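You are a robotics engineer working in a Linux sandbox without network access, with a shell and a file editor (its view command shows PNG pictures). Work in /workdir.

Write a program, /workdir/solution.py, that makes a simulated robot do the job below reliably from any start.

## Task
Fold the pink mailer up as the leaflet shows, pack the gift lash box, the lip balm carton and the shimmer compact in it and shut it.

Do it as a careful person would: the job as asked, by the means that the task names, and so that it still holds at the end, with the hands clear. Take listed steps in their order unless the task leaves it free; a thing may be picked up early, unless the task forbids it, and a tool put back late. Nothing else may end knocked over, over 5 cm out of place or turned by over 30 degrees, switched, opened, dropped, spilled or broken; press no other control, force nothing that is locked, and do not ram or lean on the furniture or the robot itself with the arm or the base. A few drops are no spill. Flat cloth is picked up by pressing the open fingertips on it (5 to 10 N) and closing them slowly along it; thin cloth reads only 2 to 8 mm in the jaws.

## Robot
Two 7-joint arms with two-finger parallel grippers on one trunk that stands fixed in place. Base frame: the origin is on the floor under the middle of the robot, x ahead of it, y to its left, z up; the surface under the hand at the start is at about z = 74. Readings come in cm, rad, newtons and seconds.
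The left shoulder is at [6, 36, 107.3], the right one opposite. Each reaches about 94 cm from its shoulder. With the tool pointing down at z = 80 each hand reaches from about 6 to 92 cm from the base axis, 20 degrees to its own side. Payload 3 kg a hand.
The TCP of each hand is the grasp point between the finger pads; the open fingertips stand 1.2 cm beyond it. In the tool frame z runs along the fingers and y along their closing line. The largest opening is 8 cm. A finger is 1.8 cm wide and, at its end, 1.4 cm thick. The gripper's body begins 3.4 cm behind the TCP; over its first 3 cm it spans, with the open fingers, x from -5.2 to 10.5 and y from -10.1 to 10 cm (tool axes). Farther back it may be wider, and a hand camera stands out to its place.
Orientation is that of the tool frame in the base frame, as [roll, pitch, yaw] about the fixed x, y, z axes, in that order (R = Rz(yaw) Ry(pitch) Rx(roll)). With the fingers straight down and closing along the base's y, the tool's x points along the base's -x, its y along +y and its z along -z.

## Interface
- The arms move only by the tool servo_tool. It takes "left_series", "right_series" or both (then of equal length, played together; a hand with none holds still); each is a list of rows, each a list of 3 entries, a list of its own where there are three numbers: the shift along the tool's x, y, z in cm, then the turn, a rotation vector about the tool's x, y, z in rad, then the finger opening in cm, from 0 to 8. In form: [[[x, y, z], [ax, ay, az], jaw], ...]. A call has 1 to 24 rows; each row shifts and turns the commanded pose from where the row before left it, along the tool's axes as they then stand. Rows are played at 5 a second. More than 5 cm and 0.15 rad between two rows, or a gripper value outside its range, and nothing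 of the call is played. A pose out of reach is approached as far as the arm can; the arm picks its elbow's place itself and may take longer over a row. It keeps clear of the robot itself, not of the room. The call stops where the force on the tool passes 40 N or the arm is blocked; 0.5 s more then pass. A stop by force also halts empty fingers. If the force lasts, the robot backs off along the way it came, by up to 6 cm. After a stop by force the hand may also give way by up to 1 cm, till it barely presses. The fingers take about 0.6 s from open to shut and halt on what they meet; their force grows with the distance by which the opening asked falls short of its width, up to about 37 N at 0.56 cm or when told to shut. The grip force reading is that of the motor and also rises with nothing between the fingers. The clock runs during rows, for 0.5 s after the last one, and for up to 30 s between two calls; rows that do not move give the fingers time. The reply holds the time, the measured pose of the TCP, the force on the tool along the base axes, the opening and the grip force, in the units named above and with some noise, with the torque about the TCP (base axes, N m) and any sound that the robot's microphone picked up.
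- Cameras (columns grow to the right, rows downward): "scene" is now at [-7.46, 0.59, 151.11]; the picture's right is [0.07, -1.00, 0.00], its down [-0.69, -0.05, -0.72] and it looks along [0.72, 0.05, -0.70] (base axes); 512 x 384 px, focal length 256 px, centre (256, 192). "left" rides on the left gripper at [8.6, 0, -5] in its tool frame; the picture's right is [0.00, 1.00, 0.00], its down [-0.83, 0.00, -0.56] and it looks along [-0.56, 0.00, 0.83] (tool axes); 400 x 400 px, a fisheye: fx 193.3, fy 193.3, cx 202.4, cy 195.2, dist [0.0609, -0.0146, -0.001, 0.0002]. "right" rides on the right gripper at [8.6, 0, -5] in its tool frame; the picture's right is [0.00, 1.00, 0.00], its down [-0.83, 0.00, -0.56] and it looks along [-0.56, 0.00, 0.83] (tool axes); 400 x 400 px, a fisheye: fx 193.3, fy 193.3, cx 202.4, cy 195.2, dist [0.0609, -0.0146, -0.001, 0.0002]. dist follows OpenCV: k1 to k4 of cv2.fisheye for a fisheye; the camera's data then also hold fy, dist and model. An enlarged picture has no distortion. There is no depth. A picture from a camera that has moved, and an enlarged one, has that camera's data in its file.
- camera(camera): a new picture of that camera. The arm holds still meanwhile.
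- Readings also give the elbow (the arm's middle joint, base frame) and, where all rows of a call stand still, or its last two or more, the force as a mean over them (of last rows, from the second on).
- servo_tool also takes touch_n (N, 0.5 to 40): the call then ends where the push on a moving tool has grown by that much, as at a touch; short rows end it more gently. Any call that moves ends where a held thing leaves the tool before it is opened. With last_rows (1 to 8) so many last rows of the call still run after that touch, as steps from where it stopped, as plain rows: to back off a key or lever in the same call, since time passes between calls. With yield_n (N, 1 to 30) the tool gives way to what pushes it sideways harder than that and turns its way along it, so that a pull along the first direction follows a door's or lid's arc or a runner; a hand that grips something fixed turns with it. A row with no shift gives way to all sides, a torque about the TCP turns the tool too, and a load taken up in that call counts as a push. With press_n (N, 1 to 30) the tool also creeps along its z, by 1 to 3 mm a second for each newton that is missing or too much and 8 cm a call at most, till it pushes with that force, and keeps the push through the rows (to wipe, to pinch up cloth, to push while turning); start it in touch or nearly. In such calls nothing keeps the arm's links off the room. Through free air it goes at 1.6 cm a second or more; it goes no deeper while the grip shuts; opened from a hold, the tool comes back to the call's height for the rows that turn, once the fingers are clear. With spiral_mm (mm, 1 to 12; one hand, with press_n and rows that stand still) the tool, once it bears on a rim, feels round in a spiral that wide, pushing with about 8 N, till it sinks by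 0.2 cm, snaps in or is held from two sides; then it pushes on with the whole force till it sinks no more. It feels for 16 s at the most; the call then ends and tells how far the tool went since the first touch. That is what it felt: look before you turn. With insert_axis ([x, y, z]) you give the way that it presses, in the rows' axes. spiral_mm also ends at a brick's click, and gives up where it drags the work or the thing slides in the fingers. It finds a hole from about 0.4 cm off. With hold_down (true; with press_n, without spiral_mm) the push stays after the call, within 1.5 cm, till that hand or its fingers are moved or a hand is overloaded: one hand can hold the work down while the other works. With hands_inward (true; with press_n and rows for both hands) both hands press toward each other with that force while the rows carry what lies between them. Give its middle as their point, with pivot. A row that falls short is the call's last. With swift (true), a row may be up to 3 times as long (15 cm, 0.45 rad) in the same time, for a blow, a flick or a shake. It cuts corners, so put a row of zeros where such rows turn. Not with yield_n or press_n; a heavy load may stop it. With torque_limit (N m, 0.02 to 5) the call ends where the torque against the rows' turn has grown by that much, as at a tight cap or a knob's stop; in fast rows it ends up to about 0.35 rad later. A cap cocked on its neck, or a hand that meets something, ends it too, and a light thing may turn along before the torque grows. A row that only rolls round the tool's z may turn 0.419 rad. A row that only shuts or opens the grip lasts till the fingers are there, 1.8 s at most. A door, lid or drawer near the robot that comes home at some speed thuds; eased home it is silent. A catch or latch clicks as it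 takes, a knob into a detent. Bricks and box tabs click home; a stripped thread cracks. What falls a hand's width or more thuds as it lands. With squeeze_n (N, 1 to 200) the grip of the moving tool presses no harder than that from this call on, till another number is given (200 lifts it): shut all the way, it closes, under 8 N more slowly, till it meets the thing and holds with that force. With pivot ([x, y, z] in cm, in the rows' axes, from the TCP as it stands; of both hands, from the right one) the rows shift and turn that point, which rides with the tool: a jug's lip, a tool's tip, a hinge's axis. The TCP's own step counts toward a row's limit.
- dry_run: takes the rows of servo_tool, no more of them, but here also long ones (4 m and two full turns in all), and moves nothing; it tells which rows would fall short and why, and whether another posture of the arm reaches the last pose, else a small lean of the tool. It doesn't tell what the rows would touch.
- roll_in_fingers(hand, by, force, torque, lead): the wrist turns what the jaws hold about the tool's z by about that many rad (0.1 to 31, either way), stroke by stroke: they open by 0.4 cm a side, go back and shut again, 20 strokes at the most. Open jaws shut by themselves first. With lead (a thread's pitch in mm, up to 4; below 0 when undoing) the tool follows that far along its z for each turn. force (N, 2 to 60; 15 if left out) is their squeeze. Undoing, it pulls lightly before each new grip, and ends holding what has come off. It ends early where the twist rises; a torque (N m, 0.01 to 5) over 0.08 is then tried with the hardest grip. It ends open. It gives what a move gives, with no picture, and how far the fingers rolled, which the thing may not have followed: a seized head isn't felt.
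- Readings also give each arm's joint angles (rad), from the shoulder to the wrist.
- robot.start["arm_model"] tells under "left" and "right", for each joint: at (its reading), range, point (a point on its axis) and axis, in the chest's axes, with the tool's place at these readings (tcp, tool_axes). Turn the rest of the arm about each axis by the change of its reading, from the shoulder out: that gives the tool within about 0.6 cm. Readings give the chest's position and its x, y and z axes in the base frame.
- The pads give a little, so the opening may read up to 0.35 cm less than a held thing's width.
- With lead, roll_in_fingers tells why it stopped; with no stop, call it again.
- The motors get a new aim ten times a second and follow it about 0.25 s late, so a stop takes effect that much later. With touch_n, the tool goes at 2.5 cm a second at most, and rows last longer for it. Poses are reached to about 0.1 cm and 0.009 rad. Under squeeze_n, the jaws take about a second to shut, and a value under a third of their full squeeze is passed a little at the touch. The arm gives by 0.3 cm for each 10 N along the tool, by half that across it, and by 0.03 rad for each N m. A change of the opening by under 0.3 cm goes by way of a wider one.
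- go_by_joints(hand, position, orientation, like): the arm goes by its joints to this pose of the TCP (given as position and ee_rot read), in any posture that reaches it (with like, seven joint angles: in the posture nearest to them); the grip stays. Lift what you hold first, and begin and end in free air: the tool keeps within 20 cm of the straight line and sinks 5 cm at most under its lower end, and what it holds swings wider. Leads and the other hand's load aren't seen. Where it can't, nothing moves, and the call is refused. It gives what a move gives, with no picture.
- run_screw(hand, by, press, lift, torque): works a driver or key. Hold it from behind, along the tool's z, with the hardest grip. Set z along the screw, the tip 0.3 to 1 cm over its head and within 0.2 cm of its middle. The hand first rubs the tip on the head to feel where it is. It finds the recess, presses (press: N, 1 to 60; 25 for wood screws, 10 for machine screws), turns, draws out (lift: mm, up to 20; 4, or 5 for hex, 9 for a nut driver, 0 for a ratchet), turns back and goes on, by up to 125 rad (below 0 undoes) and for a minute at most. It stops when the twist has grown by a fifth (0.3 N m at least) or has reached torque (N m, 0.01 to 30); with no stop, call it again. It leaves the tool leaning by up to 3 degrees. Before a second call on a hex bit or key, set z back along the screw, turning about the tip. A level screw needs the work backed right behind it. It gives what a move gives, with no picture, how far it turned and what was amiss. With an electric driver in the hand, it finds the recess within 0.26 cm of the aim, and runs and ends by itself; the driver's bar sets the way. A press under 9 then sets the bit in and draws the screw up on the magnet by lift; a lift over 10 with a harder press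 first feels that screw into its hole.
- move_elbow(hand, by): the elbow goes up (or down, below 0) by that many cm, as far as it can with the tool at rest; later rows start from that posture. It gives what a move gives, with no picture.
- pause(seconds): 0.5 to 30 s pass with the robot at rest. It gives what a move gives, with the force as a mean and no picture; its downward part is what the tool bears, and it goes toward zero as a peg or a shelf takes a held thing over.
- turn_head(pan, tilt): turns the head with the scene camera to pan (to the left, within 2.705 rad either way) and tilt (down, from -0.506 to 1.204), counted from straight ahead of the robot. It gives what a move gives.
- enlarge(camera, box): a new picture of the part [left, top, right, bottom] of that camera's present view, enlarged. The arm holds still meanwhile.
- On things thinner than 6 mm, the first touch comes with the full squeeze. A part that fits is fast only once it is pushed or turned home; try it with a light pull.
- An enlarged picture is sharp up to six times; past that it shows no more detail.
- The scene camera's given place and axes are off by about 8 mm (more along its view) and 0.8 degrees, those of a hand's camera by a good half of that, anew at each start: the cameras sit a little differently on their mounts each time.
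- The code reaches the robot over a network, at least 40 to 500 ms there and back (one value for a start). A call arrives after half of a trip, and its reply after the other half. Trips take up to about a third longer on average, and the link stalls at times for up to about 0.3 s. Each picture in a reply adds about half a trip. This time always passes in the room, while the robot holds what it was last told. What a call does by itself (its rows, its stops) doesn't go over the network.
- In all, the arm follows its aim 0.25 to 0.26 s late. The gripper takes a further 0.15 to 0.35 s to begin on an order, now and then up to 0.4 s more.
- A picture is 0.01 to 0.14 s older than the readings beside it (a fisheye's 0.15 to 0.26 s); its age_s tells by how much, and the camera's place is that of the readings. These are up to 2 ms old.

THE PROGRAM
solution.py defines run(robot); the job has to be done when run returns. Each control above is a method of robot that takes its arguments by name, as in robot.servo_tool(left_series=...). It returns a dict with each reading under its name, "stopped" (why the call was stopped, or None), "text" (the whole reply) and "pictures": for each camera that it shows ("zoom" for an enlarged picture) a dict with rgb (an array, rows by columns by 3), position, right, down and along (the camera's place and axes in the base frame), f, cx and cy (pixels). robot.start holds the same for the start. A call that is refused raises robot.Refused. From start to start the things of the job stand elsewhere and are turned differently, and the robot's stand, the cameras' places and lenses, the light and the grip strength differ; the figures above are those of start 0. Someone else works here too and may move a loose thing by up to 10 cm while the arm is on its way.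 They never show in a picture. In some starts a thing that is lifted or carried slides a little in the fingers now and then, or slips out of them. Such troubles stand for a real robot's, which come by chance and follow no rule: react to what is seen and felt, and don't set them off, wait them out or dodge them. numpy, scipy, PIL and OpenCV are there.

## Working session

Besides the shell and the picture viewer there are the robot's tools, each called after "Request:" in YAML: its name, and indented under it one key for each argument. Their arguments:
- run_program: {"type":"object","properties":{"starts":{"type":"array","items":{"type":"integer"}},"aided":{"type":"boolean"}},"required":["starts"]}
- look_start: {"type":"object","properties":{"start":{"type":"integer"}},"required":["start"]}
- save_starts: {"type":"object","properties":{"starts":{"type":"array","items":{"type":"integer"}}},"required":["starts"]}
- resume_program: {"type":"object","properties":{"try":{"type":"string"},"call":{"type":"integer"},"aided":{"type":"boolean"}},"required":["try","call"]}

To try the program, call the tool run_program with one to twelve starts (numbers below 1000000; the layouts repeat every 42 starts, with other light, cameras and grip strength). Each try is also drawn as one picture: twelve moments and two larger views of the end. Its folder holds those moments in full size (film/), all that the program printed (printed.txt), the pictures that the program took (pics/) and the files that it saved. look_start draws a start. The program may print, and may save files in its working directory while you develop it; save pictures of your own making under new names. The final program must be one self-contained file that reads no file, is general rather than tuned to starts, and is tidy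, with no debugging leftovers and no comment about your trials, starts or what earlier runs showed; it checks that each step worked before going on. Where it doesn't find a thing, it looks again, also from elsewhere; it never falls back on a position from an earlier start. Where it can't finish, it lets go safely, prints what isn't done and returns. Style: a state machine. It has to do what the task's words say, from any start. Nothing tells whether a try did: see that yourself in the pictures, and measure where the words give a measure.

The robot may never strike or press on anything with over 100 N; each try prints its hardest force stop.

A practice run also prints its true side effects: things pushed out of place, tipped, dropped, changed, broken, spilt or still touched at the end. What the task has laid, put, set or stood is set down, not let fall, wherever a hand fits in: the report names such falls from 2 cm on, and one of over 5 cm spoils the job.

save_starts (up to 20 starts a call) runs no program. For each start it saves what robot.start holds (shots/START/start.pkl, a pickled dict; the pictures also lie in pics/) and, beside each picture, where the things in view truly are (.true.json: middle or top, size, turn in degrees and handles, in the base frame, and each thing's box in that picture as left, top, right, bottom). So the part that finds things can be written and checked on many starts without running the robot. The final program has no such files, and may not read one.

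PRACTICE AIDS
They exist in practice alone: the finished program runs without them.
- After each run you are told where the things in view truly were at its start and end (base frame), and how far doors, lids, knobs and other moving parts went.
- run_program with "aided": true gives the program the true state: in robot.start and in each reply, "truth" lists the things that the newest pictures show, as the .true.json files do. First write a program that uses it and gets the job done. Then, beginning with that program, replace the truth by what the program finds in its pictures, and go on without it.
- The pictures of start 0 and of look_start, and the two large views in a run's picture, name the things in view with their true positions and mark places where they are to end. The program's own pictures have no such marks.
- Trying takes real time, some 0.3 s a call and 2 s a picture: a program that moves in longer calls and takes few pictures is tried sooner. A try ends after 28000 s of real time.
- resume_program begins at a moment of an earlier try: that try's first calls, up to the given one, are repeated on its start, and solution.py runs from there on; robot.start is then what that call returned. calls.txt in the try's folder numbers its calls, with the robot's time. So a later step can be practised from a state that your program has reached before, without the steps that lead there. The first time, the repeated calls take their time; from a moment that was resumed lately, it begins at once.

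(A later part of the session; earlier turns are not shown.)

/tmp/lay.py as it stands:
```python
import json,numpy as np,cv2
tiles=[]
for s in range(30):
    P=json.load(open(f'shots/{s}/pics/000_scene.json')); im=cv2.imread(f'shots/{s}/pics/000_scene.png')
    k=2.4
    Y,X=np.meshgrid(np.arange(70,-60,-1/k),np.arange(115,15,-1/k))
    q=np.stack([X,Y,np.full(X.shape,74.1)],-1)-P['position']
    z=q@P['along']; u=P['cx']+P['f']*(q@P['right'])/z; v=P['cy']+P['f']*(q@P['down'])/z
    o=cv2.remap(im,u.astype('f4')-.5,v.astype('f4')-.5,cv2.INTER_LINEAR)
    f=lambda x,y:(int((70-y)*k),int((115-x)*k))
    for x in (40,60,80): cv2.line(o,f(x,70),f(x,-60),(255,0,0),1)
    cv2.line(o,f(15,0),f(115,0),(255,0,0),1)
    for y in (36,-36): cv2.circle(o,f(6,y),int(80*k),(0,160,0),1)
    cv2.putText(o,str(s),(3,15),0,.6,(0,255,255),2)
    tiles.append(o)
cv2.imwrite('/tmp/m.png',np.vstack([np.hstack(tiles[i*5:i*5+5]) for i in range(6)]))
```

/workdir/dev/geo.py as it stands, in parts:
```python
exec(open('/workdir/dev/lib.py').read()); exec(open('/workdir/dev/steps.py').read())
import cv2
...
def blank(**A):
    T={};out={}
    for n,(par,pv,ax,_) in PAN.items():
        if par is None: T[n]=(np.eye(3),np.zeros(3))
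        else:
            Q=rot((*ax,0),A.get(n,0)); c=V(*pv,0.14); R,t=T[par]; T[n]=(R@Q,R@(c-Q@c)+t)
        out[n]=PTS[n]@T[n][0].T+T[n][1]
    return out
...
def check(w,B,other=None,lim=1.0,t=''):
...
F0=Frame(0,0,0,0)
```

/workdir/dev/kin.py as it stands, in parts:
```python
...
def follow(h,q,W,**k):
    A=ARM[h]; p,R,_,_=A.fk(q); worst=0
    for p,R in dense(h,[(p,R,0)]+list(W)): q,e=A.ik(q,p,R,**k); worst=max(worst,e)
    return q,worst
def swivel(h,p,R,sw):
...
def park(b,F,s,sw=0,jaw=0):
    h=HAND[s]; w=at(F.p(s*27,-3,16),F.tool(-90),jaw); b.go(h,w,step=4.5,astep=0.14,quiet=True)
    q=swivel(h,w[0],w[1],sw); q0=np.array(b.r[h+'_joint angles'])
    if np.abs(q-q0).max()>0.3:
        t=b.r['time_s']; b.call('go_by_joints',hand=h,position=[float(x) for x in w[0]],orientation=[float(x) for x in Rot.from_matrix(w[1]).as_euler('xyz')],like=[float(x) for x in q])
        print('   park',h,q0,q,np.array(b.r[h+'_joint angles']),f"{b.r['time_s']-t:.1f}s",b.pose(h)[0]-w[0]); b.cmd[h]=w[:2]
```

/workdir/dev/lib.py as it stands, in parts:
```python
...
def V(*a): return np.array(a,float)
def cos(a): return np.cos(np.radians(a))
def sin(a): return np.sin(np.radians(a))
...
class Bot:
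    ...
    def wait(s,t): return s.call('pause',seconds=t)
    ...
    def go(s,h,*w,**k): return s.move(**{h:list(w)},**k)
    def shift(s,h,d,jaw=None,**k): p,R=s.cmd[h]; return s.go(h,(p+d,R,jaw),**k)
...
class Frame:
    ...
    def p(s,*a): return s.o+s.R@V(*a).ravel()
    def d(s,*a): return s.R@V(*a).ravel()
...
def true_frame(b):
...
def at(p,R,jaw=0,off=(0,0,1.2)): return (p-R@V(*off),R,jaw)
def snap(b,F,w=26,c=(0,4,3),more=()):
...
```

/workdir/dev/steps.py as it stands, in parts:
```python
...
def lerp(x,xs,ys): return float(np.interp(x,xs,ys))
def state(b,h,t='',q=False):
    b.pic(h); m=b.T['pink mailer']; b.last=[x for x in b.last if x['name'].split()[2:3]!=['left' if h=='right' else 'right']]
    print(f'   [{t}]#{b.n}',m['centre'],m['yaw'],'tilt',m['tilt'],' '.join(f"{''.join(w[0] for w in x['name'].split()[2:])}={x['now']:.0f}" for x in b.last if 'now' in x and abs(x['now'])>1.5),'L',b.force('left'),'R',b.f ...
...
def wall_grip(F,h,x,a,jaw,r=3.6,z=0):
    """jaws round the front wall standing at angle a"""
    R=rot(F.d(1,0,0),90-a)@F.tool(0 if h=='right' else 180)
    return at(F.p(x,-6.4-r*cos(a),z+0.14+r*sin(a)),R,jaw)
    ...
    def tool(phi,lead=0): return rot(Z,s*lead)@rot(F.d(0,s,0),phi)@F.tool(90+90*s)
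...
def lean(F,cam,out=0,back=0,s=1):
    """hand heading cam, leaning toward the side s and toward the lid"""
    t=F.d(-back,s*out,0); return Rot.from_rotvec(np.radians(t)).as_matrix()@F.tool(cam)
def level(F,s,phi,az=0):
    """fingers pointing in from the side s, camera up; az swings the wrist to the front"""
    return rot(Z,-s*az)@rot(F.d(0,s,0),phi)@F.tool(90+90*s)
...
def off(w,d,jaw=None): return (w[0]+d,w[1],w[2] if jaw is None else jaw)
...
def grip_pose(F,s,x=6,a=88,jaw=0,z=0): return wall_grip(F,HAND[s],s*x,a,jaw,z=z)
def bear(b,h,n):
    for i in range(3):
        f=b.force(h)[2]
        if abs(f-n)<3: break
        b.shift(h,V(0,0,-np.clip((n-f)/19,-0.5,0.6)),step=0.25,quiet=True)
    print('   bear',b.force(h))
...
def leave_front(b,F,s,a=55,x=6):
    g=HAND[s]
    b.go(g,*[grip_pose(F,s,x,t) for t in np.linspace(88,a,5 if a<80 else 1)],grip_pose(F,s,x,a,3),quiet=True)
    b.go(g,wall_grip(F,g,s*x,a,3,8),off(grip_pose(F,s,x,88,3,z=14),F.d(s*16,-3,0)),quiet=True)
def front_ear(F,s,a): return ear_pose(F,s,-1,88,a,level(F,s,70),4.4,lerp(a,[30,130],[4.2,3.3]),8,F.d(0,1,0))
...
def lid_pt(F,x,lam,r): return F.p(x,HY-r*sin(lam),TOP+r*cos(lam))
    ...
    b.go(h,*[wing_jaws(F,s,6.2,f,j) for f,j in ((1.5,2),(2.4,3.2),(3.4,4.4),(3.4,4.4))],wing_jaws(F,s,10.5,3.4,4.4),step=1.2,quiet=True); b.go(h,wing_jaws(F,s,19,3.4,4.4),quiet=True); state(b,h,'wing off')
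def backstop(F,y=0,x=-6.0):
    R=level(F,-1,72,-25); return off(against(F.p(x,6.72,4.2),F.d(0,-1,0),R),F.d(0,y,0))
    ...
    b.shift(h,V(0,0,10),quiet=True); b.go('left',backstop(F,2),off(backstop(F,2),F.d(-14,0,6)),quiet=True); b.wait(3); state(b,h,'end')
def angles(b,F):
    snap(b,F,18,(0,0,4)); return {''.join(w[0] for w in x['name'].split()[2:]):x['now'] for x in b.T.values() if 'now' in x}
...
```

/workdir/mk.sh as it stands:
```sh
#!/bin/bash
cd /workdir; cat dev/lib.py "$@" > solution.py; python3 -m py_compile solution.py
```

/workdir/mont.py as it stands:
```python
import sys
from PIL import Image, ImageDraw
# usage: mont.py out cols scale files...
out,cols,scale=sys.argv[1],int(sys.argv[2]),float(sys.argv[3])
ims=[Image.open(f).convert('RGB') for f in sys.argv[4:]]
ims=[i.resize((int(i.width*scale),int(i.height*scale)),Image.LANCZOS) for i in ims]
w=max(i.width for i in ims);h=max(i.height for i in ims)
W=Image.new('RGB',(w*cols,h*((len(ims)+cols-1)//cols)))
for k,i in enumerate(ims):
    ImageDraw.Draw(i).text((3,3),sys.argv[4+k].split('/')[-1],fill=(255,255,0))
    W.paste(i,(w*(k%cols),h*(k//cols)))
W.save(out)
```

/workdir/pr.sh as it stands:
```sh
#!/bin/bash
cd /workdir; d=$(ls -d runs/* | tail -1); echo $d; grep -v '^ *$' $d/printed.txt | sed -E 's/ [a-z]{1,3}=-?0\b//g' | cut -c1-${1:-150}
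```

```bash
cd /workdir; ./pr.sh 220 | tail -50; ls runs/050_start1 runs/050_start1/film; ls runs/050_start1/pics | grep -v json | tail -20; tail -12 runs/050_start1/calls.txt | cut -c1-200
```

```text
   [gift lash box]#14 [52.0, 14.7, 74.1] -90.0 tilt 0 bw=86 fw=87 rwt=87 riw=93 L [ 0.5 -0.5 -0.2] R [ 1.2 -0.5 -0.3] 
[-5.03  0.19  1.1 ] -90.0
[60.3, -24.3, 75.4]
#20 t=537.3 r e [ 0.03  0.14 -0.04] 0.3d F [-0.1, -0.9, 2.3] w 4.45 
#23 t=546.9 r e [0.12 0.1  0.02] 0.3d F [0.6, 0.6, -0.9] w 4.45 
   [lip balm carton]#26 [52.0, 14.7, 74.1] -90.0 tilt 0 bw=86 fw=87 rwt=87 riw=93 L [ 0.8  1.1 -0.8] R [ 0.1 -0.3 -0.9] 
[-0.23 -0.03  1.1 ] -90.0
[52.4, -22.8, 75.4]
#32 t=561.7 r e [-0.07  0.02 -0.08] 0.2d F [-0.1, -0.1, -0.3] w 4.84 
   off right [ 0.12  0.22 -0.27] [0.815, 0.773, -0.003, 1.655, -0.168, 0.853, 0.927]
#34 t=568.0 r e [ 0.   -0.1   0.43] 0.2d F [-1.1, -2.1, 4.7] w 4.84 
   off right [ 0.01 -0.11  0.48] [0.813, 0.787, -0.005, 1.662, -0.169, 0.833, 0.927]
   [shimmer compact]#37 [52.0, 14.6, 74.1] -90.0 tilt 0 rwt=87 riw=93 row=90 rbe=90 rfe=90 bw=86 fw=87 L [ 0.7  0.8 -0.3] R [0.4 0.3 0. ] 
[5.07 0.04 1.1 ] -90.0
   snap#40 [52.0, 14.6, 74.1] -90.0 tilt 0 llw=1 rwt=87 lwt=87 row=90 rfe=90 low=90 lfe=90 riw=93 liw=92 rbe=90
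Frame(52.03,14.60,-89.72) call 40
   bear [-3.1  1.4  9.5]
   snap#48 [52.1, 14.6, 74.1] -90.0 tilt 0 lfe=90 fw=87 liw=93 lwt=87 low=90 lbe=90 bw=86 rfe=90 llw=1 riw=93
Frame(52.10,14.64,-89.50) call 48
   off right [-0.04  0.06 -0.39] [0.33, 0.506, 0.201, 1.885, 1.595, 0.922, 0.876]
#50 t=596.0 r e [-0.05 -0.02  0.04] 0.1d F [-0.3, -1.3, -0.4] w 0.27 
#51 t=600.4 r e [ 0.1  -0.01  0.17] 0.4d F [-1.4, -1.1, -0.7] w 0.27 
   [tuck]#53 [52.3, 14.6, 74.2] -90.0 tilt 0 fw=87 tf=90 l=2 rwt=87 bw=86 L [ 3.1 -1.8  8.5] R [-0.9  2.  -1.2] 
   [tuck off]#56 [52.2, 14.5, 74.2] -90.0 tilt 0 fw=87 bw=86 rfe=90 L [ 1.2 -0.2  8.9] R [-0.1  0.  -0.1] 
   snap#57 [52.2, 14.6, 74.1] -90.0 tilt 0 lfe=90 fw=87 liw=93 lwt=87 low=90 lbe=90 bw=86 rfe=90 llw=1
Frame(52.20,14.57,-89.50) call 57
   [wing 80]#59 [52.2, 14.6, 74.2] -90.0 tilt 0 rlw=70 fw=87 rwt=86 rbe=90 row=90 riw=93 l=2 L [-1.2  0.9  9.4] R [ 0.3 -3.2 -1.2] 
   [wing in]#62 [52.3, 14.7, 74.2] -89.0 tilt 0 rlw=139 fw=87 l=-4 rwt=86 rbe=90 riw=93 tf=47 L [ 0.2  0.5 11.1] R [-1.5 -0.2 -0.2] 
   [wing shut]#65 [52.3, 14.8, 74.1] -89.0 tilt 0 rlw=172 fw=87 rwt=86 rbe=90 tf=47 riw=93 L [1.1 1.9 9.5] R [-1.8 -0.5 -0.2] 
   [wing off]#68 [52.2, 14.6, 74.2] -90.0 tilt 0 fw=87 rlw=102 rwt=86 rbe=90 bw=88 row=90 riw=93 L [-0.4  1.6  9.9] R [-0.2  0.1  0.4] 
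   bear [-4.  -4.4 13.2]
   snap#77 [52.5, 14.6, 74.1] -90.0 tilt 0 fw=87 rfe=90 riw=93 rwt=86 row=90 rbe=90 bw=85 rlw=102 lfe=90 liw=93 lwt=87
Frame(52.49,14.63,-89.77) call 77
   off left [-0.04  0.41 -0.05] [-0.138, 0.653, -0.091, 2.089, 1.388, 1.665, 0.38]
   [wing 80]#80 [52.5, 14.7, 74.2] -90.0 tilt 0 llw=73 fw=88 lwt=86 low=90 liw=93 bw=90 L [ 0.9  1.2 -1.1] R [-1.7 -3.5 13.5] 
   [wing in]#83 [52.6, 14.6, 74.1] -90.0 tilt 0 llw=138 fw=87 l=-2 lwt=86 liw=93 low=90 tf=39 bw=90 L [-1.9  1.   0.2] R [-0.5 -0.9 12.4] 
   [wing shut]#86 [52.6, 14.6, 74.1] -90.0 tilt 0 llw=172 fw=87 l=2 lwt=86 tf=39 liw=93 bw=87 low=90 L [-3.2  0.8  3.2] R [ 0.1 -2.3 12.1] 
   off left [-0.22 -0.36 -0.  ] [-0.148, 0.686, -0.066, 2.028, 1.396, 1.663, 0.419]
   [wing off]#89 [52.6, 14.6, 74.1] -90.0 tilt 0 fw=87 llw=102 lwt=86 bw=87 low=90 liw=93 L [-0.5 -0.1  0.1] R [-0.2 -0.6  8.4] 
   snap#94 [52.8, 14.6, 74.1] -90.0 tilt 0 rlw=82 rwt=85 lwt=86 llw=102 row=90 low=90 rfe=90 riw=94 liw=93 tf=39
Frame(52.77,14.60,-89.72) call 94
   off right [ 0.1  -1.01  2.82] [0.623, 1.031, 0.38, 0.684, -0.33, 1.464, -0.71]
#98 t=706.3 r e [ 0.1  -1.01  2.82] 0.3d F [0.2, 0.9, -0.3] w 3.97 
: [0.623, 1.031, 0.38, 0.684, -0.33, 1.464, -0.71]
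right_elbow: [29.36, -15.2, 116.98]
right joints allow a turn about the tool's z of: [2.793, -2.967]
chest position: [-0.01, -0.01, 107.31]
chest axes: [[1.0, 0.0, 0.0001], [0.0, 1.0, 0.0002], [-0.0001, -0.0002, 1.0]]
head pan, tilt: [-0.014, 0.831]
ABORT
runs/050_start1:
calls.txt
film
film.png
pics
printed.txt
solution.py

runs/050_start1/film:
00_499s.png
01_500s.png
02_500s.png
03_527s.png
04_556s.png
05_586s.png
06_586s.png
07_618s.png
08_652s.png
09_688s.png
10_688s.png
11_706s.png
283_right.png
287_right.png
296_right.png
300_right.png
308_right.png
311_zoom.png
320_zoom.png
325_right.png
328_right.png
329_zoom.png
331_right.png
335_right.png
338_right.png
341_right.png
351_zoom.png
354_left.png
357_left.png
360_left.png
363_left.png
369_zoom.png
310 677.5 s servo_tool
311 679.7 s servo_tool
312 680.0 s camera
313 681.7 s servo_tool
314 684.3 s servo_tool
315 688.4 s servo_tool
316 691.6 s servo_tool
317 691.9 s enlarge
318 698.2 s servo_tool
319 699.7 s servo_tool
320 705.3 s servo_tool
321 706.3 s servo_tool
```

View /workdir/runs/050_start1/pics/369_zoom.png

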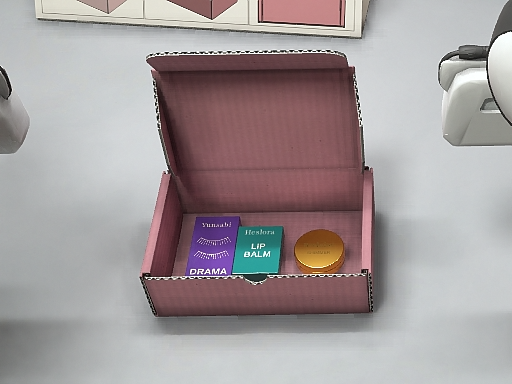

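View /workdir/runs/050_start1/film.png

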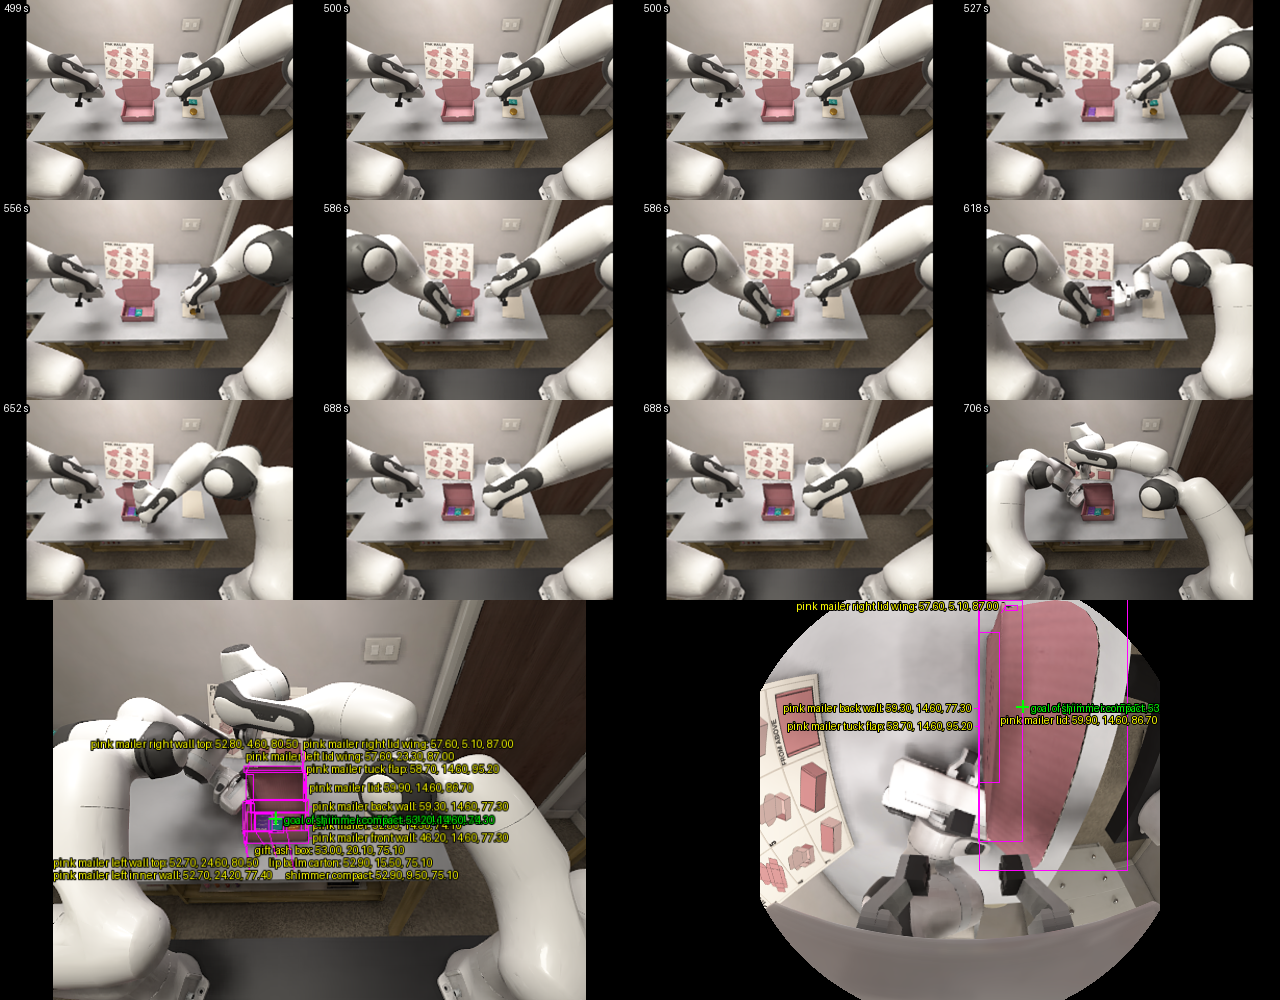

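```bash
cd /workdir
python3 - <<'E'
import re
s=open('/workdir/dev/steps.py').read()
a=s.index('def backstop'); e=s.index('def angles')
new='''def ridge_hold(F,z,x=10.05): return at(F.p(x,-0.5,6.56+z),level(F,1,80),7,(-0.87,0,1.2))
def corner(F,lam,t,phi,give=0,jaw=4.0,x=3.5):
    R=lean(F,180,0,-phi); sy=-np.sign(R[:,1]@F.d(0,1,0)); th=lam+t
    n=F.d(0,cos(th),sin(th)); c=lid_pt(F,x,lam,12.46)+F.d(0,-sin(th),cos(th))*2.9+n*(0.14+1.4*max(0,sin(90+phi-th)))
    return at(c+F.d(0,give,0),R,jaw,(0,sy*jaw/2,1.2))
def on_lid(F,lam,phi,jaw,r=9.2,x=3.5):
    R=lean(F,180,0,-phi); sy=np.sign(R[:,1]@F.d(0,1,0))
    return at(lid_pt(F,x,lam,r)+F.d(0,cos(lam),sin(lam))*0.14,R,jaw,(0,sy*jaw/2,1.2))
LID=[(-4,30,0,0),(-4,50,0,0),(-1,65,0,0),(3,80,0,0),(8,95,0,0),(14,105,3,0),(22,110,8,0.1),(30,112,13,0.2),(38,113,18,0.3),(46,113,23,0.3),(53,113,28,0.3),(59,113,32,0.3),(64,113,35,0.3),(68,112,35,0.3),(71,110,35,0.3)]
def shut(b,F):
    h='left'; g='right'
    b.go(g,ridge_hold(F,5,19),ridge_hold(F,1),quiet=True); b.go(g,ridge_hold(F,-0.5),step=0.3); bear(b,g,17); state(b,g,'ridge')
    W=[corner(F,*k) for k in LID]
    b.go(h,off(W[0],F.d(-22,0,3)),off(W[0],V(0,0,3)),W[0],quiet=True)
    for a,e in((1,4),(4,6),(6,8),(8,10),(10,13),(13,15)): b.go(h,*W[a:e],step=1,quiet=True); state(b,g,'lid %d %d'%LID[e-1][:2]); snap(b,F,16,(0,0,8))
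    b.go(h,*[on_lid(F,lerp(k,[0,1],[71,76]),35*(1-k),4+2.5*k) for k in np.linspace(0.2,1,6)],quiet=True); state(b,g,'on lid')
    b.go(h,on_lid(F,92,0,6.5),step=0.5,quiet=True); b.wait(2); state(b,g,'pressed'); snap(b,F,16,(0,0,8))
    b.shift(h,V(0,0,10),quiet=True); state(b,g,'free'); b.go(g,ridge_hold(F,1),ridge_hold(F,5,19),quiet=True); b.wait(3); state(b,g,'end')
'''
s=s[:a]+new+s[e:]
s=s.replace("b.go(g,wall_grip(F,g,s*x,a,3,8),off(grip_pose(F,s,x,88,3,z=14),F.d(s*16,-3,0)),quiet=True)","b.go(g,wall_grip(F,g,s*x,a,3,8.5),off(wall_grip(F,g,s*x,a,3,8.5),F.d(0,-5,1)),off(grip_pose(F,s,x,88,3,z=10),F.d(s*16,-5,0)),quiet=True)")
open('/workdir/dev/steps.py','w').write(s)
E
cat > /tmp/t.py <<'E'
exec(open('/workdir/dev/geo.py').read()); exec(open('/workdir/dev/kin.py').read())
for F in (Frame(52,12,-90),Frame(52,21,-90),Frame(55,21,-90)):
  for h,s,W in (('left',-1,[off(corner(F,*LID[0]),F.d(-22,0,3)),off(corner(F,*LID[0]),V(0,0,3))]+[corner(F,*k) for k in LID]+[on_lid(F,92,0,6.5)]),('right',1,[ridge_hold(F,5,19),ridge_hold(F,0)])):
    w=at(F.p(s*27,-3,16),F.tool(-90),0); q=swivel(h,w[0],w[1],0)
    out=[]
    for x in W:
        q,e=follow(h,q,[x]); out.append(round(e,1))
    print(F,h,out,q)
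for k in LID[::2]:
    B=blank(fw=87,bw=86,l=k[0]+4.5,tf=k[1],rlw=95,llw=95,row=90,low=90,rwt=87,lwt=87,riw=93,liw=93,rfe=90,lfe=90,rbe=90,lbe=90)
    check(corner(F0,*k),B,ridge_hold(F0,0),t=str(k)); check(ridge_hold(F0,0),B,t='    hold')
E
python3 /tmp/t.py
```

```text
Frame(52.00,12.00,-90.00) left [np.float64(0.0), np.float64(0.0), np.float64(0.0), np.float64(0.0), np.float64(0.0), np.float64(0.0), np.float64(0.0), np.float64(0.0), np.float64(0.0), np.float64(0.0), np.float64(0.0), np.float64(0.0), np.float64(0.0), np.float64(0.0), np.float64(0.0), np.float64(0.0), np.float64(0.0), np.float64(0.0)] [ 0.21  0.35  0.35  2.42 -0.3   0.41 -0.76]
Frame(52.00,12.00,-90.00) right [np.float64(0.0), np.float64(0.0)] [0.22 0.68 0.18 2.14 1.83 1.19 0.3 ]
Frame(52.00,21.00,-90.00) left [np.float64(0.0), np.float64(0.0), np.float64(0.0), np.float64(0.0), np.float64(0.0), np.float64(0.0), np.float64(0.0), np.float64(0.0), np.float64(0.0), np.float64(0.0), np.float64(0.0), np.float64(0.0), np.float64(0.0), np.float64(0.0), np.float64(0.0), np.float64(0.0), np.float64(0.0), np.float64(0.0)] [-0.04  0.27  0.41  2.56 -0.32  0.34 -0.91]
Frame(52.00,21.00,-90.00) right [np.float64(0.0), np.float64(0.0)] [0.25 0.77 0.34 1.98 1.91 1.02 0.3 ]
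Frame(55.00,21.00,-90.00) left [np.float64(0.0), np.float64(0.0), np.float64(0.0), np.float64(0.0), np.float64(0.0), np.float64(0.0), np.float64(0.0), np.float64(0.0), np.float64(0.0), np.float64(0.0), np.float64(0.0), np.float64(0.0), np.float64(0.0), np.float64(0.0), np.float64(0.0), np.float64(0.0), np.float64(0.0), np.float64(0.0)] [-0.02  0.32  0.37  2.47 -0.31  0.38 -0.94]
Frame(55.00,21.00,-90.00) right [np.float64(0.0), np.float64(0.0)] [0.18 0.84 0.4  1.89 1.82 0.97 0.35]
(-4, 30, 0, 0) tip-1/tf=0.3 base-1/tf=0.8
    hold tip+1/rwt=0.2 tip+1/row=0.2 tip-1/rwt=0.2 tip-1/row=0.2 tip+1/rbe=0.3 tip-1/rfe=0.3 tip+1/riw=0.4
(-1, 65, 0, 0) tip-1/tf=0.2
    hold tip+1/rwt=0.2 tip+1/row=0.2 tip-1/rwt=0.2 tip-1/row=0.2 tip+1/rbe=0.3 tip-1/rfe=0.3 tip+1/riw=0.4
(8, 95, 0, 0) tip-1/tf=0.2
    hold tip+1/rwt=0.2 tip+1/row=0.2 tip-1/rwt=0.2 tip-1/row=0.2 tip+1/rbe=0.3 tip-1/rfe=0.3 tip+1/riw=0.4
(22, 110, 8, 0.1) tip-1/tf=0.2
    hold tip+1/rwt=0.2 tip+1/row=0.2 tip-1/rwt=0.2 tip-1/row=0.2 tip+1/rbe=0.3 tip-1/rfe=0.3 tip+1/riw=0.4
(38, 113, 18, 0.3) tip-1/tf=-0.0
    hold tip+1/rwt=0.2 tip+1/row=0.2 tip-1/rwt=0.2 tip-1/row=0.2 tip+1/rbe=0.3 tip-1/rfe=0.3 tip+1/riw=0.4
(53, 113, 28, 0.3) tip-1/tf=-0.0
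    hold tip+1/rwt=0.2 tip+1/row=0.2 tip-1/rwt=0.2 tip-1/row=0.2 tip+1/rbe=0.3 tip-1/rfe=0.3 tip+1/riw=0.4
(64, 113, 35, 0.3) tip-1/tf=-0.0
    hold tip+1/rwt=0.2 tip+1/row=0.2 tip-1/rwt=0.2 tip-1/row=0.2 tip+1/rbe=0.3 tip-1/rfe=0.3 tip+1/riw=0.4
(71, 110, 35, 0.3) tip-1/tf=-0.0 tip+1/l=0.7 tip-1/fw=0.9
    hold tip+1/rwt=0.2 tip+1/row=0.2 tip-1/rwt=0.2 tip-1/row=0.2 tip+1/rbe=0.3 tip-1/rfe=0.3 tip+1/riw=0.4
```

```bash
cd /workdir; cat > dev/e17.py <<'E'
def see(b,F,*a): snap(b,F,*a); F=true_frame(b); print(F,'call',b.n); return F
def run_(robot):
    b=Bot(robot); F=Frame(52.55,14.63,-89.77)
    leave_front(b,F,1,88,5); park(b,F,-1); park(b,F,1); F=see(b,F)
    shut(b,F); park(b,F,1); park(b,F,-1); snap(b,F,16); b.wait(10); snap(b,F,16)
E
./mk.sh dev/steps.py dev/kin.py dev/e17.py
```

```text
(no output)
```

Request:
resume_program:
  try: "050_start1"
  call: 312
  aided: true

```text
start 1: the program ran to its end; ended at 760 s after 44 calls; force stops 0; side effects: none; picture: runs/051_start1/film.png
truly, at the start (base frame, cm): pink mailer middle [55.9, 10.0, 74.1], turned -86.0 degrees; gift lash box middle [69.8, -24.9, 75.4], turned -7.0 degrees; pink mailer inside top [56.3, 10.0, 74.3], turned -86.0 degrees; lip balm carton middle [61.1, -23.9, 75.4], turned -7.0 degrees; shimmer compact middle [52.4, -22.8, 75.4], turned -97.0 degrees; pink mailer left back ear middle [64.3, 23.5, 74.1], turned to 0.0 degrees (shut 90.0, open 0.0); pink mailer left lid wing middle [74.1, 23.0, 74.1], turned to 0.0 degrees (shut 90.0, open 0.0); pink mailer left outer wall middle [54.9, 23.4, 74.1], turned to 0.0 degrees (shut 90.0, open 0.0); pink mailer left wall top middle [54.6, 26.9, 74.1], turned to 0.0 degrees (shut 90.0, open 0.0); pink mailer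 left inner wall middle [54.4, 30.3, 74.1], turned to 0.0 degrees (shut 90.0, open 0.0); pink mailer back wall middle [65.5, 10.7, 74.1], turned to -0.0 degrees (shut 90.0, open 0.0); pink mailer lid middle [74.8, 11.5, 74.1], turned to 0.0 degrees (shut 90.0, open 0.0); gift board middle [61.1, -23.9, 74.3], turned -97.0 degrees; pink mailer left front ear middle [45.6, 22.1, 74.1], turned to -0.0 degrees (shut 90.0, open 0.0); pink mailer tuck flap middle [83.8, 12.2, 74.1], turned to -0.0 degrees (shut 90.0, open 0.0); pink mailer front wall middle [46.5, 9.2, 74.1], turned to 0.0 degrees (shut 90.0, open 0.0)
truly, at the end (base frame, cm): pink mailer middle [52.6, 14.8, 74.1], turned -90.0 degrees; gift lash box middle [52.8, 19.8, 75.1], turned -89.0 degrees; pink mailer inside top [53.0, 14.8, 74.3], turned -90.0 degrees; lip balm carton middle [52.7, 15.3, 75.1], turned -90.0 degrees; shimmer compact middle [52.7, 9.7, 75.1], turned -90.0 degrees; pink mailer right wall top middle [52.6, 4.8, 80.5], turned to 85.8 degrees (shut 90.0, open 0.0); pink mailer left wall top middle [52.6, 24.8, 80.5], turned to 86.5 degrees (shut 90.0, open 0.0); pink mailer right front ear middle [48.8, 4.8, 77.4], turned to 89.5 degrees (shut 90.0, open 0.0); pink mailer right outer wall middle [52.6, 4.4, 77.3], turned to 89.5 degrees (shut 90.0, open 0.0); pink mailer left front ear middle [48.8, 24.8, 77.4], turned to 89.5 degrees (shut 90.0, open 0.0); pink mailer left outer wall middle [52.6, 25.1, 77.3], turned to 89.5 degrees (shut 90.0, open 0.0); pink mailer right inner wall middle [52.6, 5.1, 77.4], turned to 93.5 degrees (shut 90.0, open 0.0); pink mailer left inner wall middle [52.6, 24.4, 77.4], turned to 92.8 degrees (shut 90.0, open 0.0); pink mailer right lid wing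 middle [53.0, 6.0, 78.0], turned to 99.9 degrees (shut 90.0, open 0.0); pink mailer left lid wing middle [53.0, 23.5, 78.0], turned to 101.6 degrees (shut 90.0, open 0.0); gift board middle [61.1, -23.9, 74.3], turned -97.0 degrees
truly, parts that move: pink mailer left back ear turns from 90 (shut) to 0 (open) degrees: 0 at the start, 0 to 89.6 on the way, 89.5 at the end; pink mailer left lid wing turns from 90 (shut) to 0 (open) degrees: 0 at the start, 0 to 172 on the way, 101.6 at the end; pink mailer left outer wall turns from 90 (shut) to 0 (open) degrees: 0 at the start, 0 to 89.6 on the way, 89.5 at the end; pink mailer left wall top turns from 90 (shut) to 0 (open) degrees: 0 at the start, 0 to 86.8 on the way, 86.5 at the end; pink mailer left inner wall turns from 90 (shut) to 0 (open) degrees: 0 at the start, 0 to 92.8 on the way, 92.8 at the end; pink mailer back wall turns from 90 (shut) to 0 (open) degrees: -0 at the start, -0 to 87.6 on the way, 87.4 at the end; pink mailer lid turns from 90 (shut) to 0 (open) degrees: 0 at the start, -4.7 to 94 on the way, 94 at the end; pink mailer left front ear turns from 90 (shut) to 0 (open) degrees: -0 at the start, -0 to 89.6 on the way, 89.5 at the end
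```

```bash
cd /workdir; ./pr.sh 200 | tail -50
```

```text
runs/051_start1
   off right [-0.07 -0.04 -0.5 ] [0.583, 0.646, 0.262, 1.984, -0.354, 0.541, -0.482]
   snap#6 [52.6, 14.8, 74.1] -90.0 tilt 0 lwt=86 llw=102 rwt=86 rlw=100 low=90 row=90 rfe=90 liw=93 riw=94 lbe=90
Frame(52.60,14.80,-90.00) call 6
#8 t=702.4 r e [-0.07  0.06  0.53] 0.6d F [-2.7, -1.7, 17.4] w 6.95 
   bear [-2.7 -1.7 17.4]
   [ridge]#9 [52.6, 14.8, 74.1] -90.0 tilt 0 rwt=86 row=90 riw=94 rfe=90 rlw=100 fw=87 bw=86 tf=46 L [-0.4 -0.2 -0.1] R [-2.7 -1.7 17.4] 
   [lid 3 80]#12 [52.6, 14.8, 74.2] -90.0 tilt 0 rwt=86 row=90 tf=73 riw=94 rfe=90 rlw=100 l=10 fw=87 bw=86 L [-0.2  2.5  2.6] R [-1.3 -1.5 15.9] 
   snap#13 [52.6, 14.8, 74.2] -90.0 tilt 0 rwt=86 row=90 tf=73 riw=94 rfe=90 rlw=100 l=10 fw=87 bw=86 llw=102 lwt=86
   [lid 14 105]#15 [52.6, 14.8, 74.1] -90.0 tilt 0 rwt=86 tf=96 row=90 riw=94 rfe=90 rlw=100 l=20 fw=87 bw=86 L [-1.   2.2  6.2] R [-1.  -1.1 16.4] 
   snap#16 [52.6, 14.8, 74.1] -90.0 tilt 0 rwt=86 tf=96 row=90 riw=94 rfe=90 rlw=100 l=20 fw=87 bw=86 llw=102 lwt=86
   [lid 30 112]#18 [52.6, 14.8, 74.1] -90.0 tilt 0 rwt=86 tf=110 row=90 riw=94 rlw=100 rfe=90 l=31 fw=87 bw=86 L [-0.7 -0.3  4.4] R [-1.6 -0.5 16. ] 
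   snap#19 [52.6, 14.8, 74.1] -90.0 tilt 0 rwt=86 tf=110 row=90 riw=94 rlw=100 rfe=90 l=31 fw=87 llw=102 bw=86 lwt=86
   [lid 46 113]#21 [52.6, 14.8, 74.1] -90.0 tilt 0 rwt=86 rlw=100 tf=113 row=90 riw=94 rfe=90 l=42 fw=87 bw=87 L [-0.8  1.7  4.3] R [-1.1  0.1 15.4] 
   snap#22 [52.6, 14.8, 74.1] -90.0 tilt 0 rwt=86 rlw=100 tf=113 row=90 riw=94 rfe=90 l=42 fw=87 llw=102 bw=87 lwt=86
   [lid 64 113]#24 [52.6, 14.8, 74.1] -90.0 tilt 0 rwt=86 rlw=100 tf=114 row=90 riw=94 rfe=90 l=62 fw=87 bw=87 L [-3.3  0.2  4.3] R [-1.9 -1.4 16.2] 
   snap#25 [52.6, 14.8, 74.1] -90.0 tilt 0 rwt=86 rlw=100 tf=114 row=90 riw=94 rfe=90 l=62 fw=87 llw=102 bw=87 lwt=86
   [lid 71 110]#27 [52.6, 14.8, 74.1] -90.0 tilt 0 rwt=86 rlw=100 tf=111 row=90 riw=94 rfe=90 l=71 fw=87 bw=87 L [-2.3  0.3  2.9] R [-0.5 -0.8 14.6] 
   snap#28 [52.6, 14.8, 74.1] -90.0 tilt 0 rwt=86 rlw=100 tf=111 row=90 riw=94 rfe=90 l=71 fw=87 bw=87 llw=102 lwt=86
   [on lid]#30 [52.6, 14.8, 74.1] -90.0 tilt 0 rwt=86 rlw=100 row=90 riw=94 tf=93 rfe=90 l=78 fw=84 bw=87 L [1.9 0.3 0.9] R [-2.5 -0.2 16.4] 
   [pressed]#33 [52.6, 14.8, 74.1] -90.0 tilt 0 rwt=86 rlw=100 row=90 riw=94 rfe=90 tf=85 fw=84 l=94 bw=87 L [ 0.  -0.3  2. ] R [-2.  -0.5 16. ] 
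   snap#34 [52.6, 14.8, 74.1] -90.0 tilt 0 rwt=86 rlw=100 row=90 riw=94 rfe=90 tf=85 fw=84 l=94 bw=87 llw=102 lfe=90
   [free]#36 [52.6, 14.8, 74.1] -90.0 tilt 0 rwt=86 rlw=100 row=90 riw=94 rfe=90 l=94 tf=85 fw=84 bw=87 L [ 1.5 -0.1  0.2] R [-0.9 -2.  16.1] 
   [end]#39 [52.6, 14.8, 74.1] -90.0 tilt 0 rwt=86 l=94 row=90 riw=94 rfe=90 rlw=100 tf=85 fw=84 bw=87 L [ 0.   0.5 -0.3] R [ 0.1 -0.2 -1.1] 
   snap#42 [52.6, 14.8, 74.1] -90.0 tilt 0 rwt=86 lwt=86 rfe=90 row=90 lfe=90 low=90 riw=94 liw=93 rlw=100 llw=102
   snap#44 [52.6, 14.8, 74.1] -90.0 tilt 0 rwt=86 lwt=86 rfe=90 row=90 lfe=90 low=90 riw=94 liw=93 rlw=100 llw=102
```

```bash
cd /workdir; ls runs/051_start1/pics | grep zoom.png; python3 mont.py /tmp/m.png 3 0.9 $(ls runs/051_start1/pics/*zoom.png | tail -9)
```

```text
371_zoom.png
378_zoom.png
381_zoom.png
384_zoom.png
387_zoom.png
390_zoom.png
393_zoom.png
400_zoom.png
408_zoom.png
410_zoom.png
```

View /tmp/m.png

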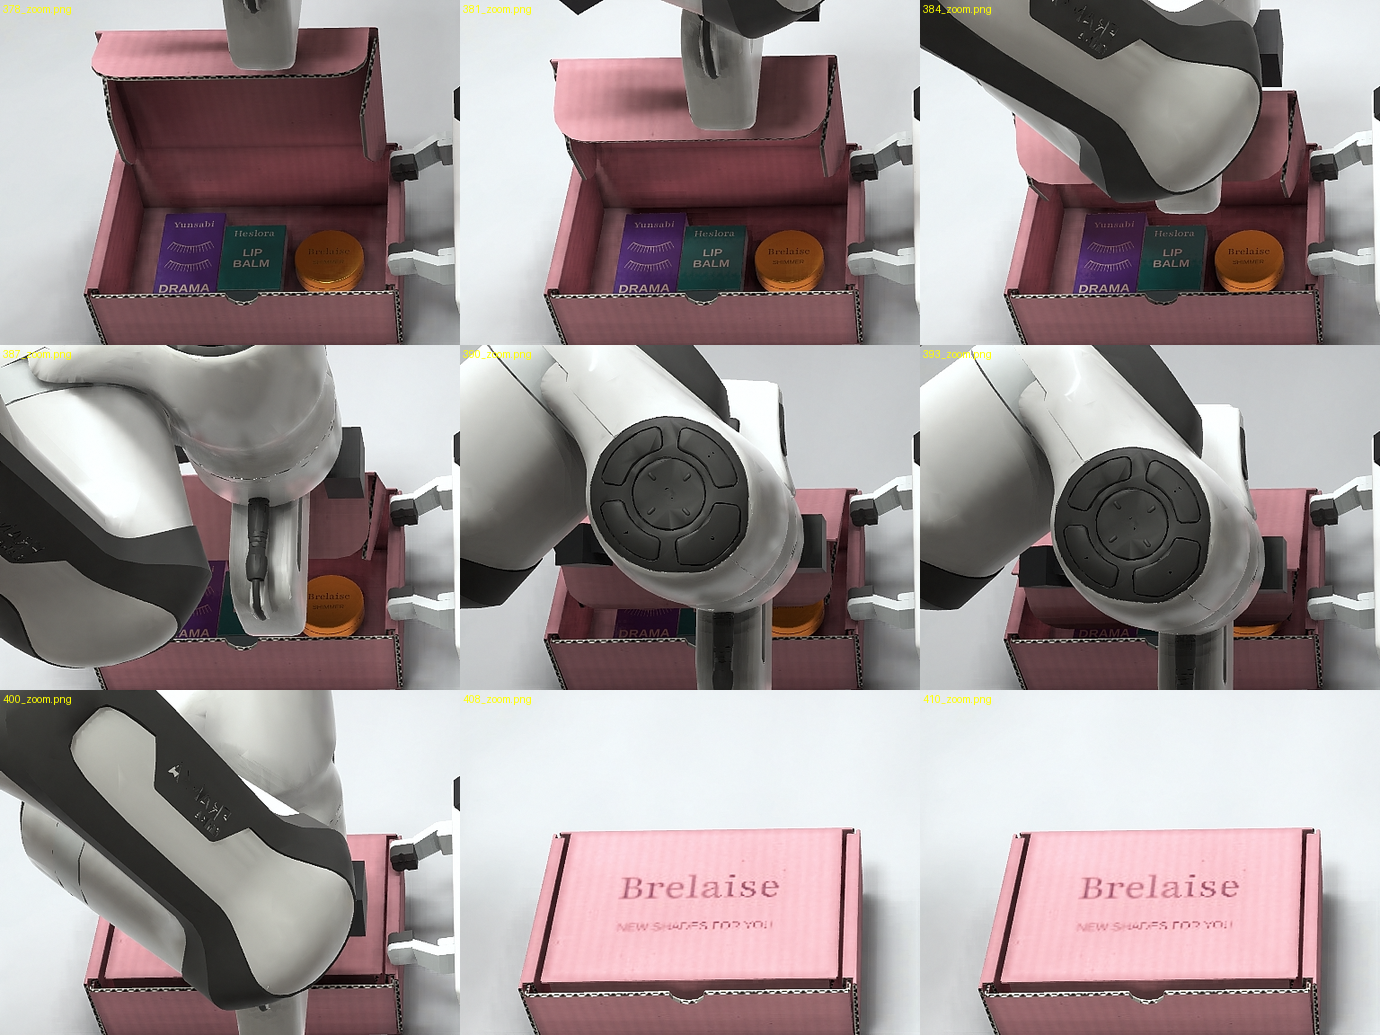

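```bash
cd /workdir
cat dev/lay.py | head -50; ls shots/0 shots/0/pics; python3 mont.py /tmp/m.png 4 0.7 $(for i in 0 2 3 4 5 6 7 8 9 10 11 12 13 14 15 16; do ls shots/$i/pics/*scene.png; done)
```

```text
import json,pickle,numpy as np,cv2
def rot(a): a=np.radians(a); return np.array([[np.cos(a),-np.sin(a)],[np.sin(a),np.cos(a)]])
half=[(0,-12.7),(10,-12.7),(15.9,-11),(15.9,-6.6),(23.5,-6),(23.5,6),(15.9,6.6),(15.9,11),(10,12.7),(14.6,18),(14.6,23),(9,25),(8.7,30.8)]
OUT=np.array(half+[(-x,y) for x,y in half[::-1]])
ims=[];S=2.0
for s in range(30):
    T={}
    for c in ['scene','left','right']:
        for t in json.load(open(f'shots/{s}/pics/000_{c}.true.json'))['things']: T[t['name']]=t
    st=pickle.load(open(f'shots/{s}/start.pkl','rb')); P=st['pictures']['scene']
    X,Y=np.meshgrid(np.arange(115,15,-1/S),np.arange(80,-60,-1/S),indexing='ij')
    q=np.stack([X,Y,X*0+74],-1)-np.array(P['position']); z=q@P['along']
    u=P['cx']+P['f']*(q@P['right'])/z; v=P['cy']+P['f']*(q@P['down'])/z
    im=cv2.remap(np.array(P['rgb'],np.uint8),u.astype('f4'),v.astype('f4'),cv2.INTER_LINEAR)
    px=lambda p:np.int32(np.c_[(80-p[:,1])*S,(115-p[:,0])*S])
    m=T['pink mailer']; cv2.polylines(im,[px(OUT@rot(m['yaw']).T+m['centre'][:2])],True,(255,0,0),1)
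    for n,t in T.items():
        if 'size' in t and 'mailer' not in n:
            c=np.array([(1,1),(1,-1),(-1,-1),(-1,1)])*np.array(t['size'][:2])/2
            cv2.polylines(im,[px(c@rot(t['yaw']).T+t['centre'][:2])],True,(0,255,0),1)
    for y in (36,-36): cv2.circle(im,(int((80-y)*S),195),3,(0,0,255),-1)
    cv2.putText(im,str(s),(2,12),0,.45,(255,255,0),1); ims.append(im)
cv2.imwrite('/tmp/lay.png',np.vstack([np.hstack(ims[i:i+5]) for i in range(0,30,5)])[...,::-1])
shots/0:
pics
start.pkl

shots/0/pics:
000_left.json
000_left.png
000_left.true.json
000_right.json
000_right.png
000_right.true.json
000_scene.json
000_scene.png
000_scene.true.json
```

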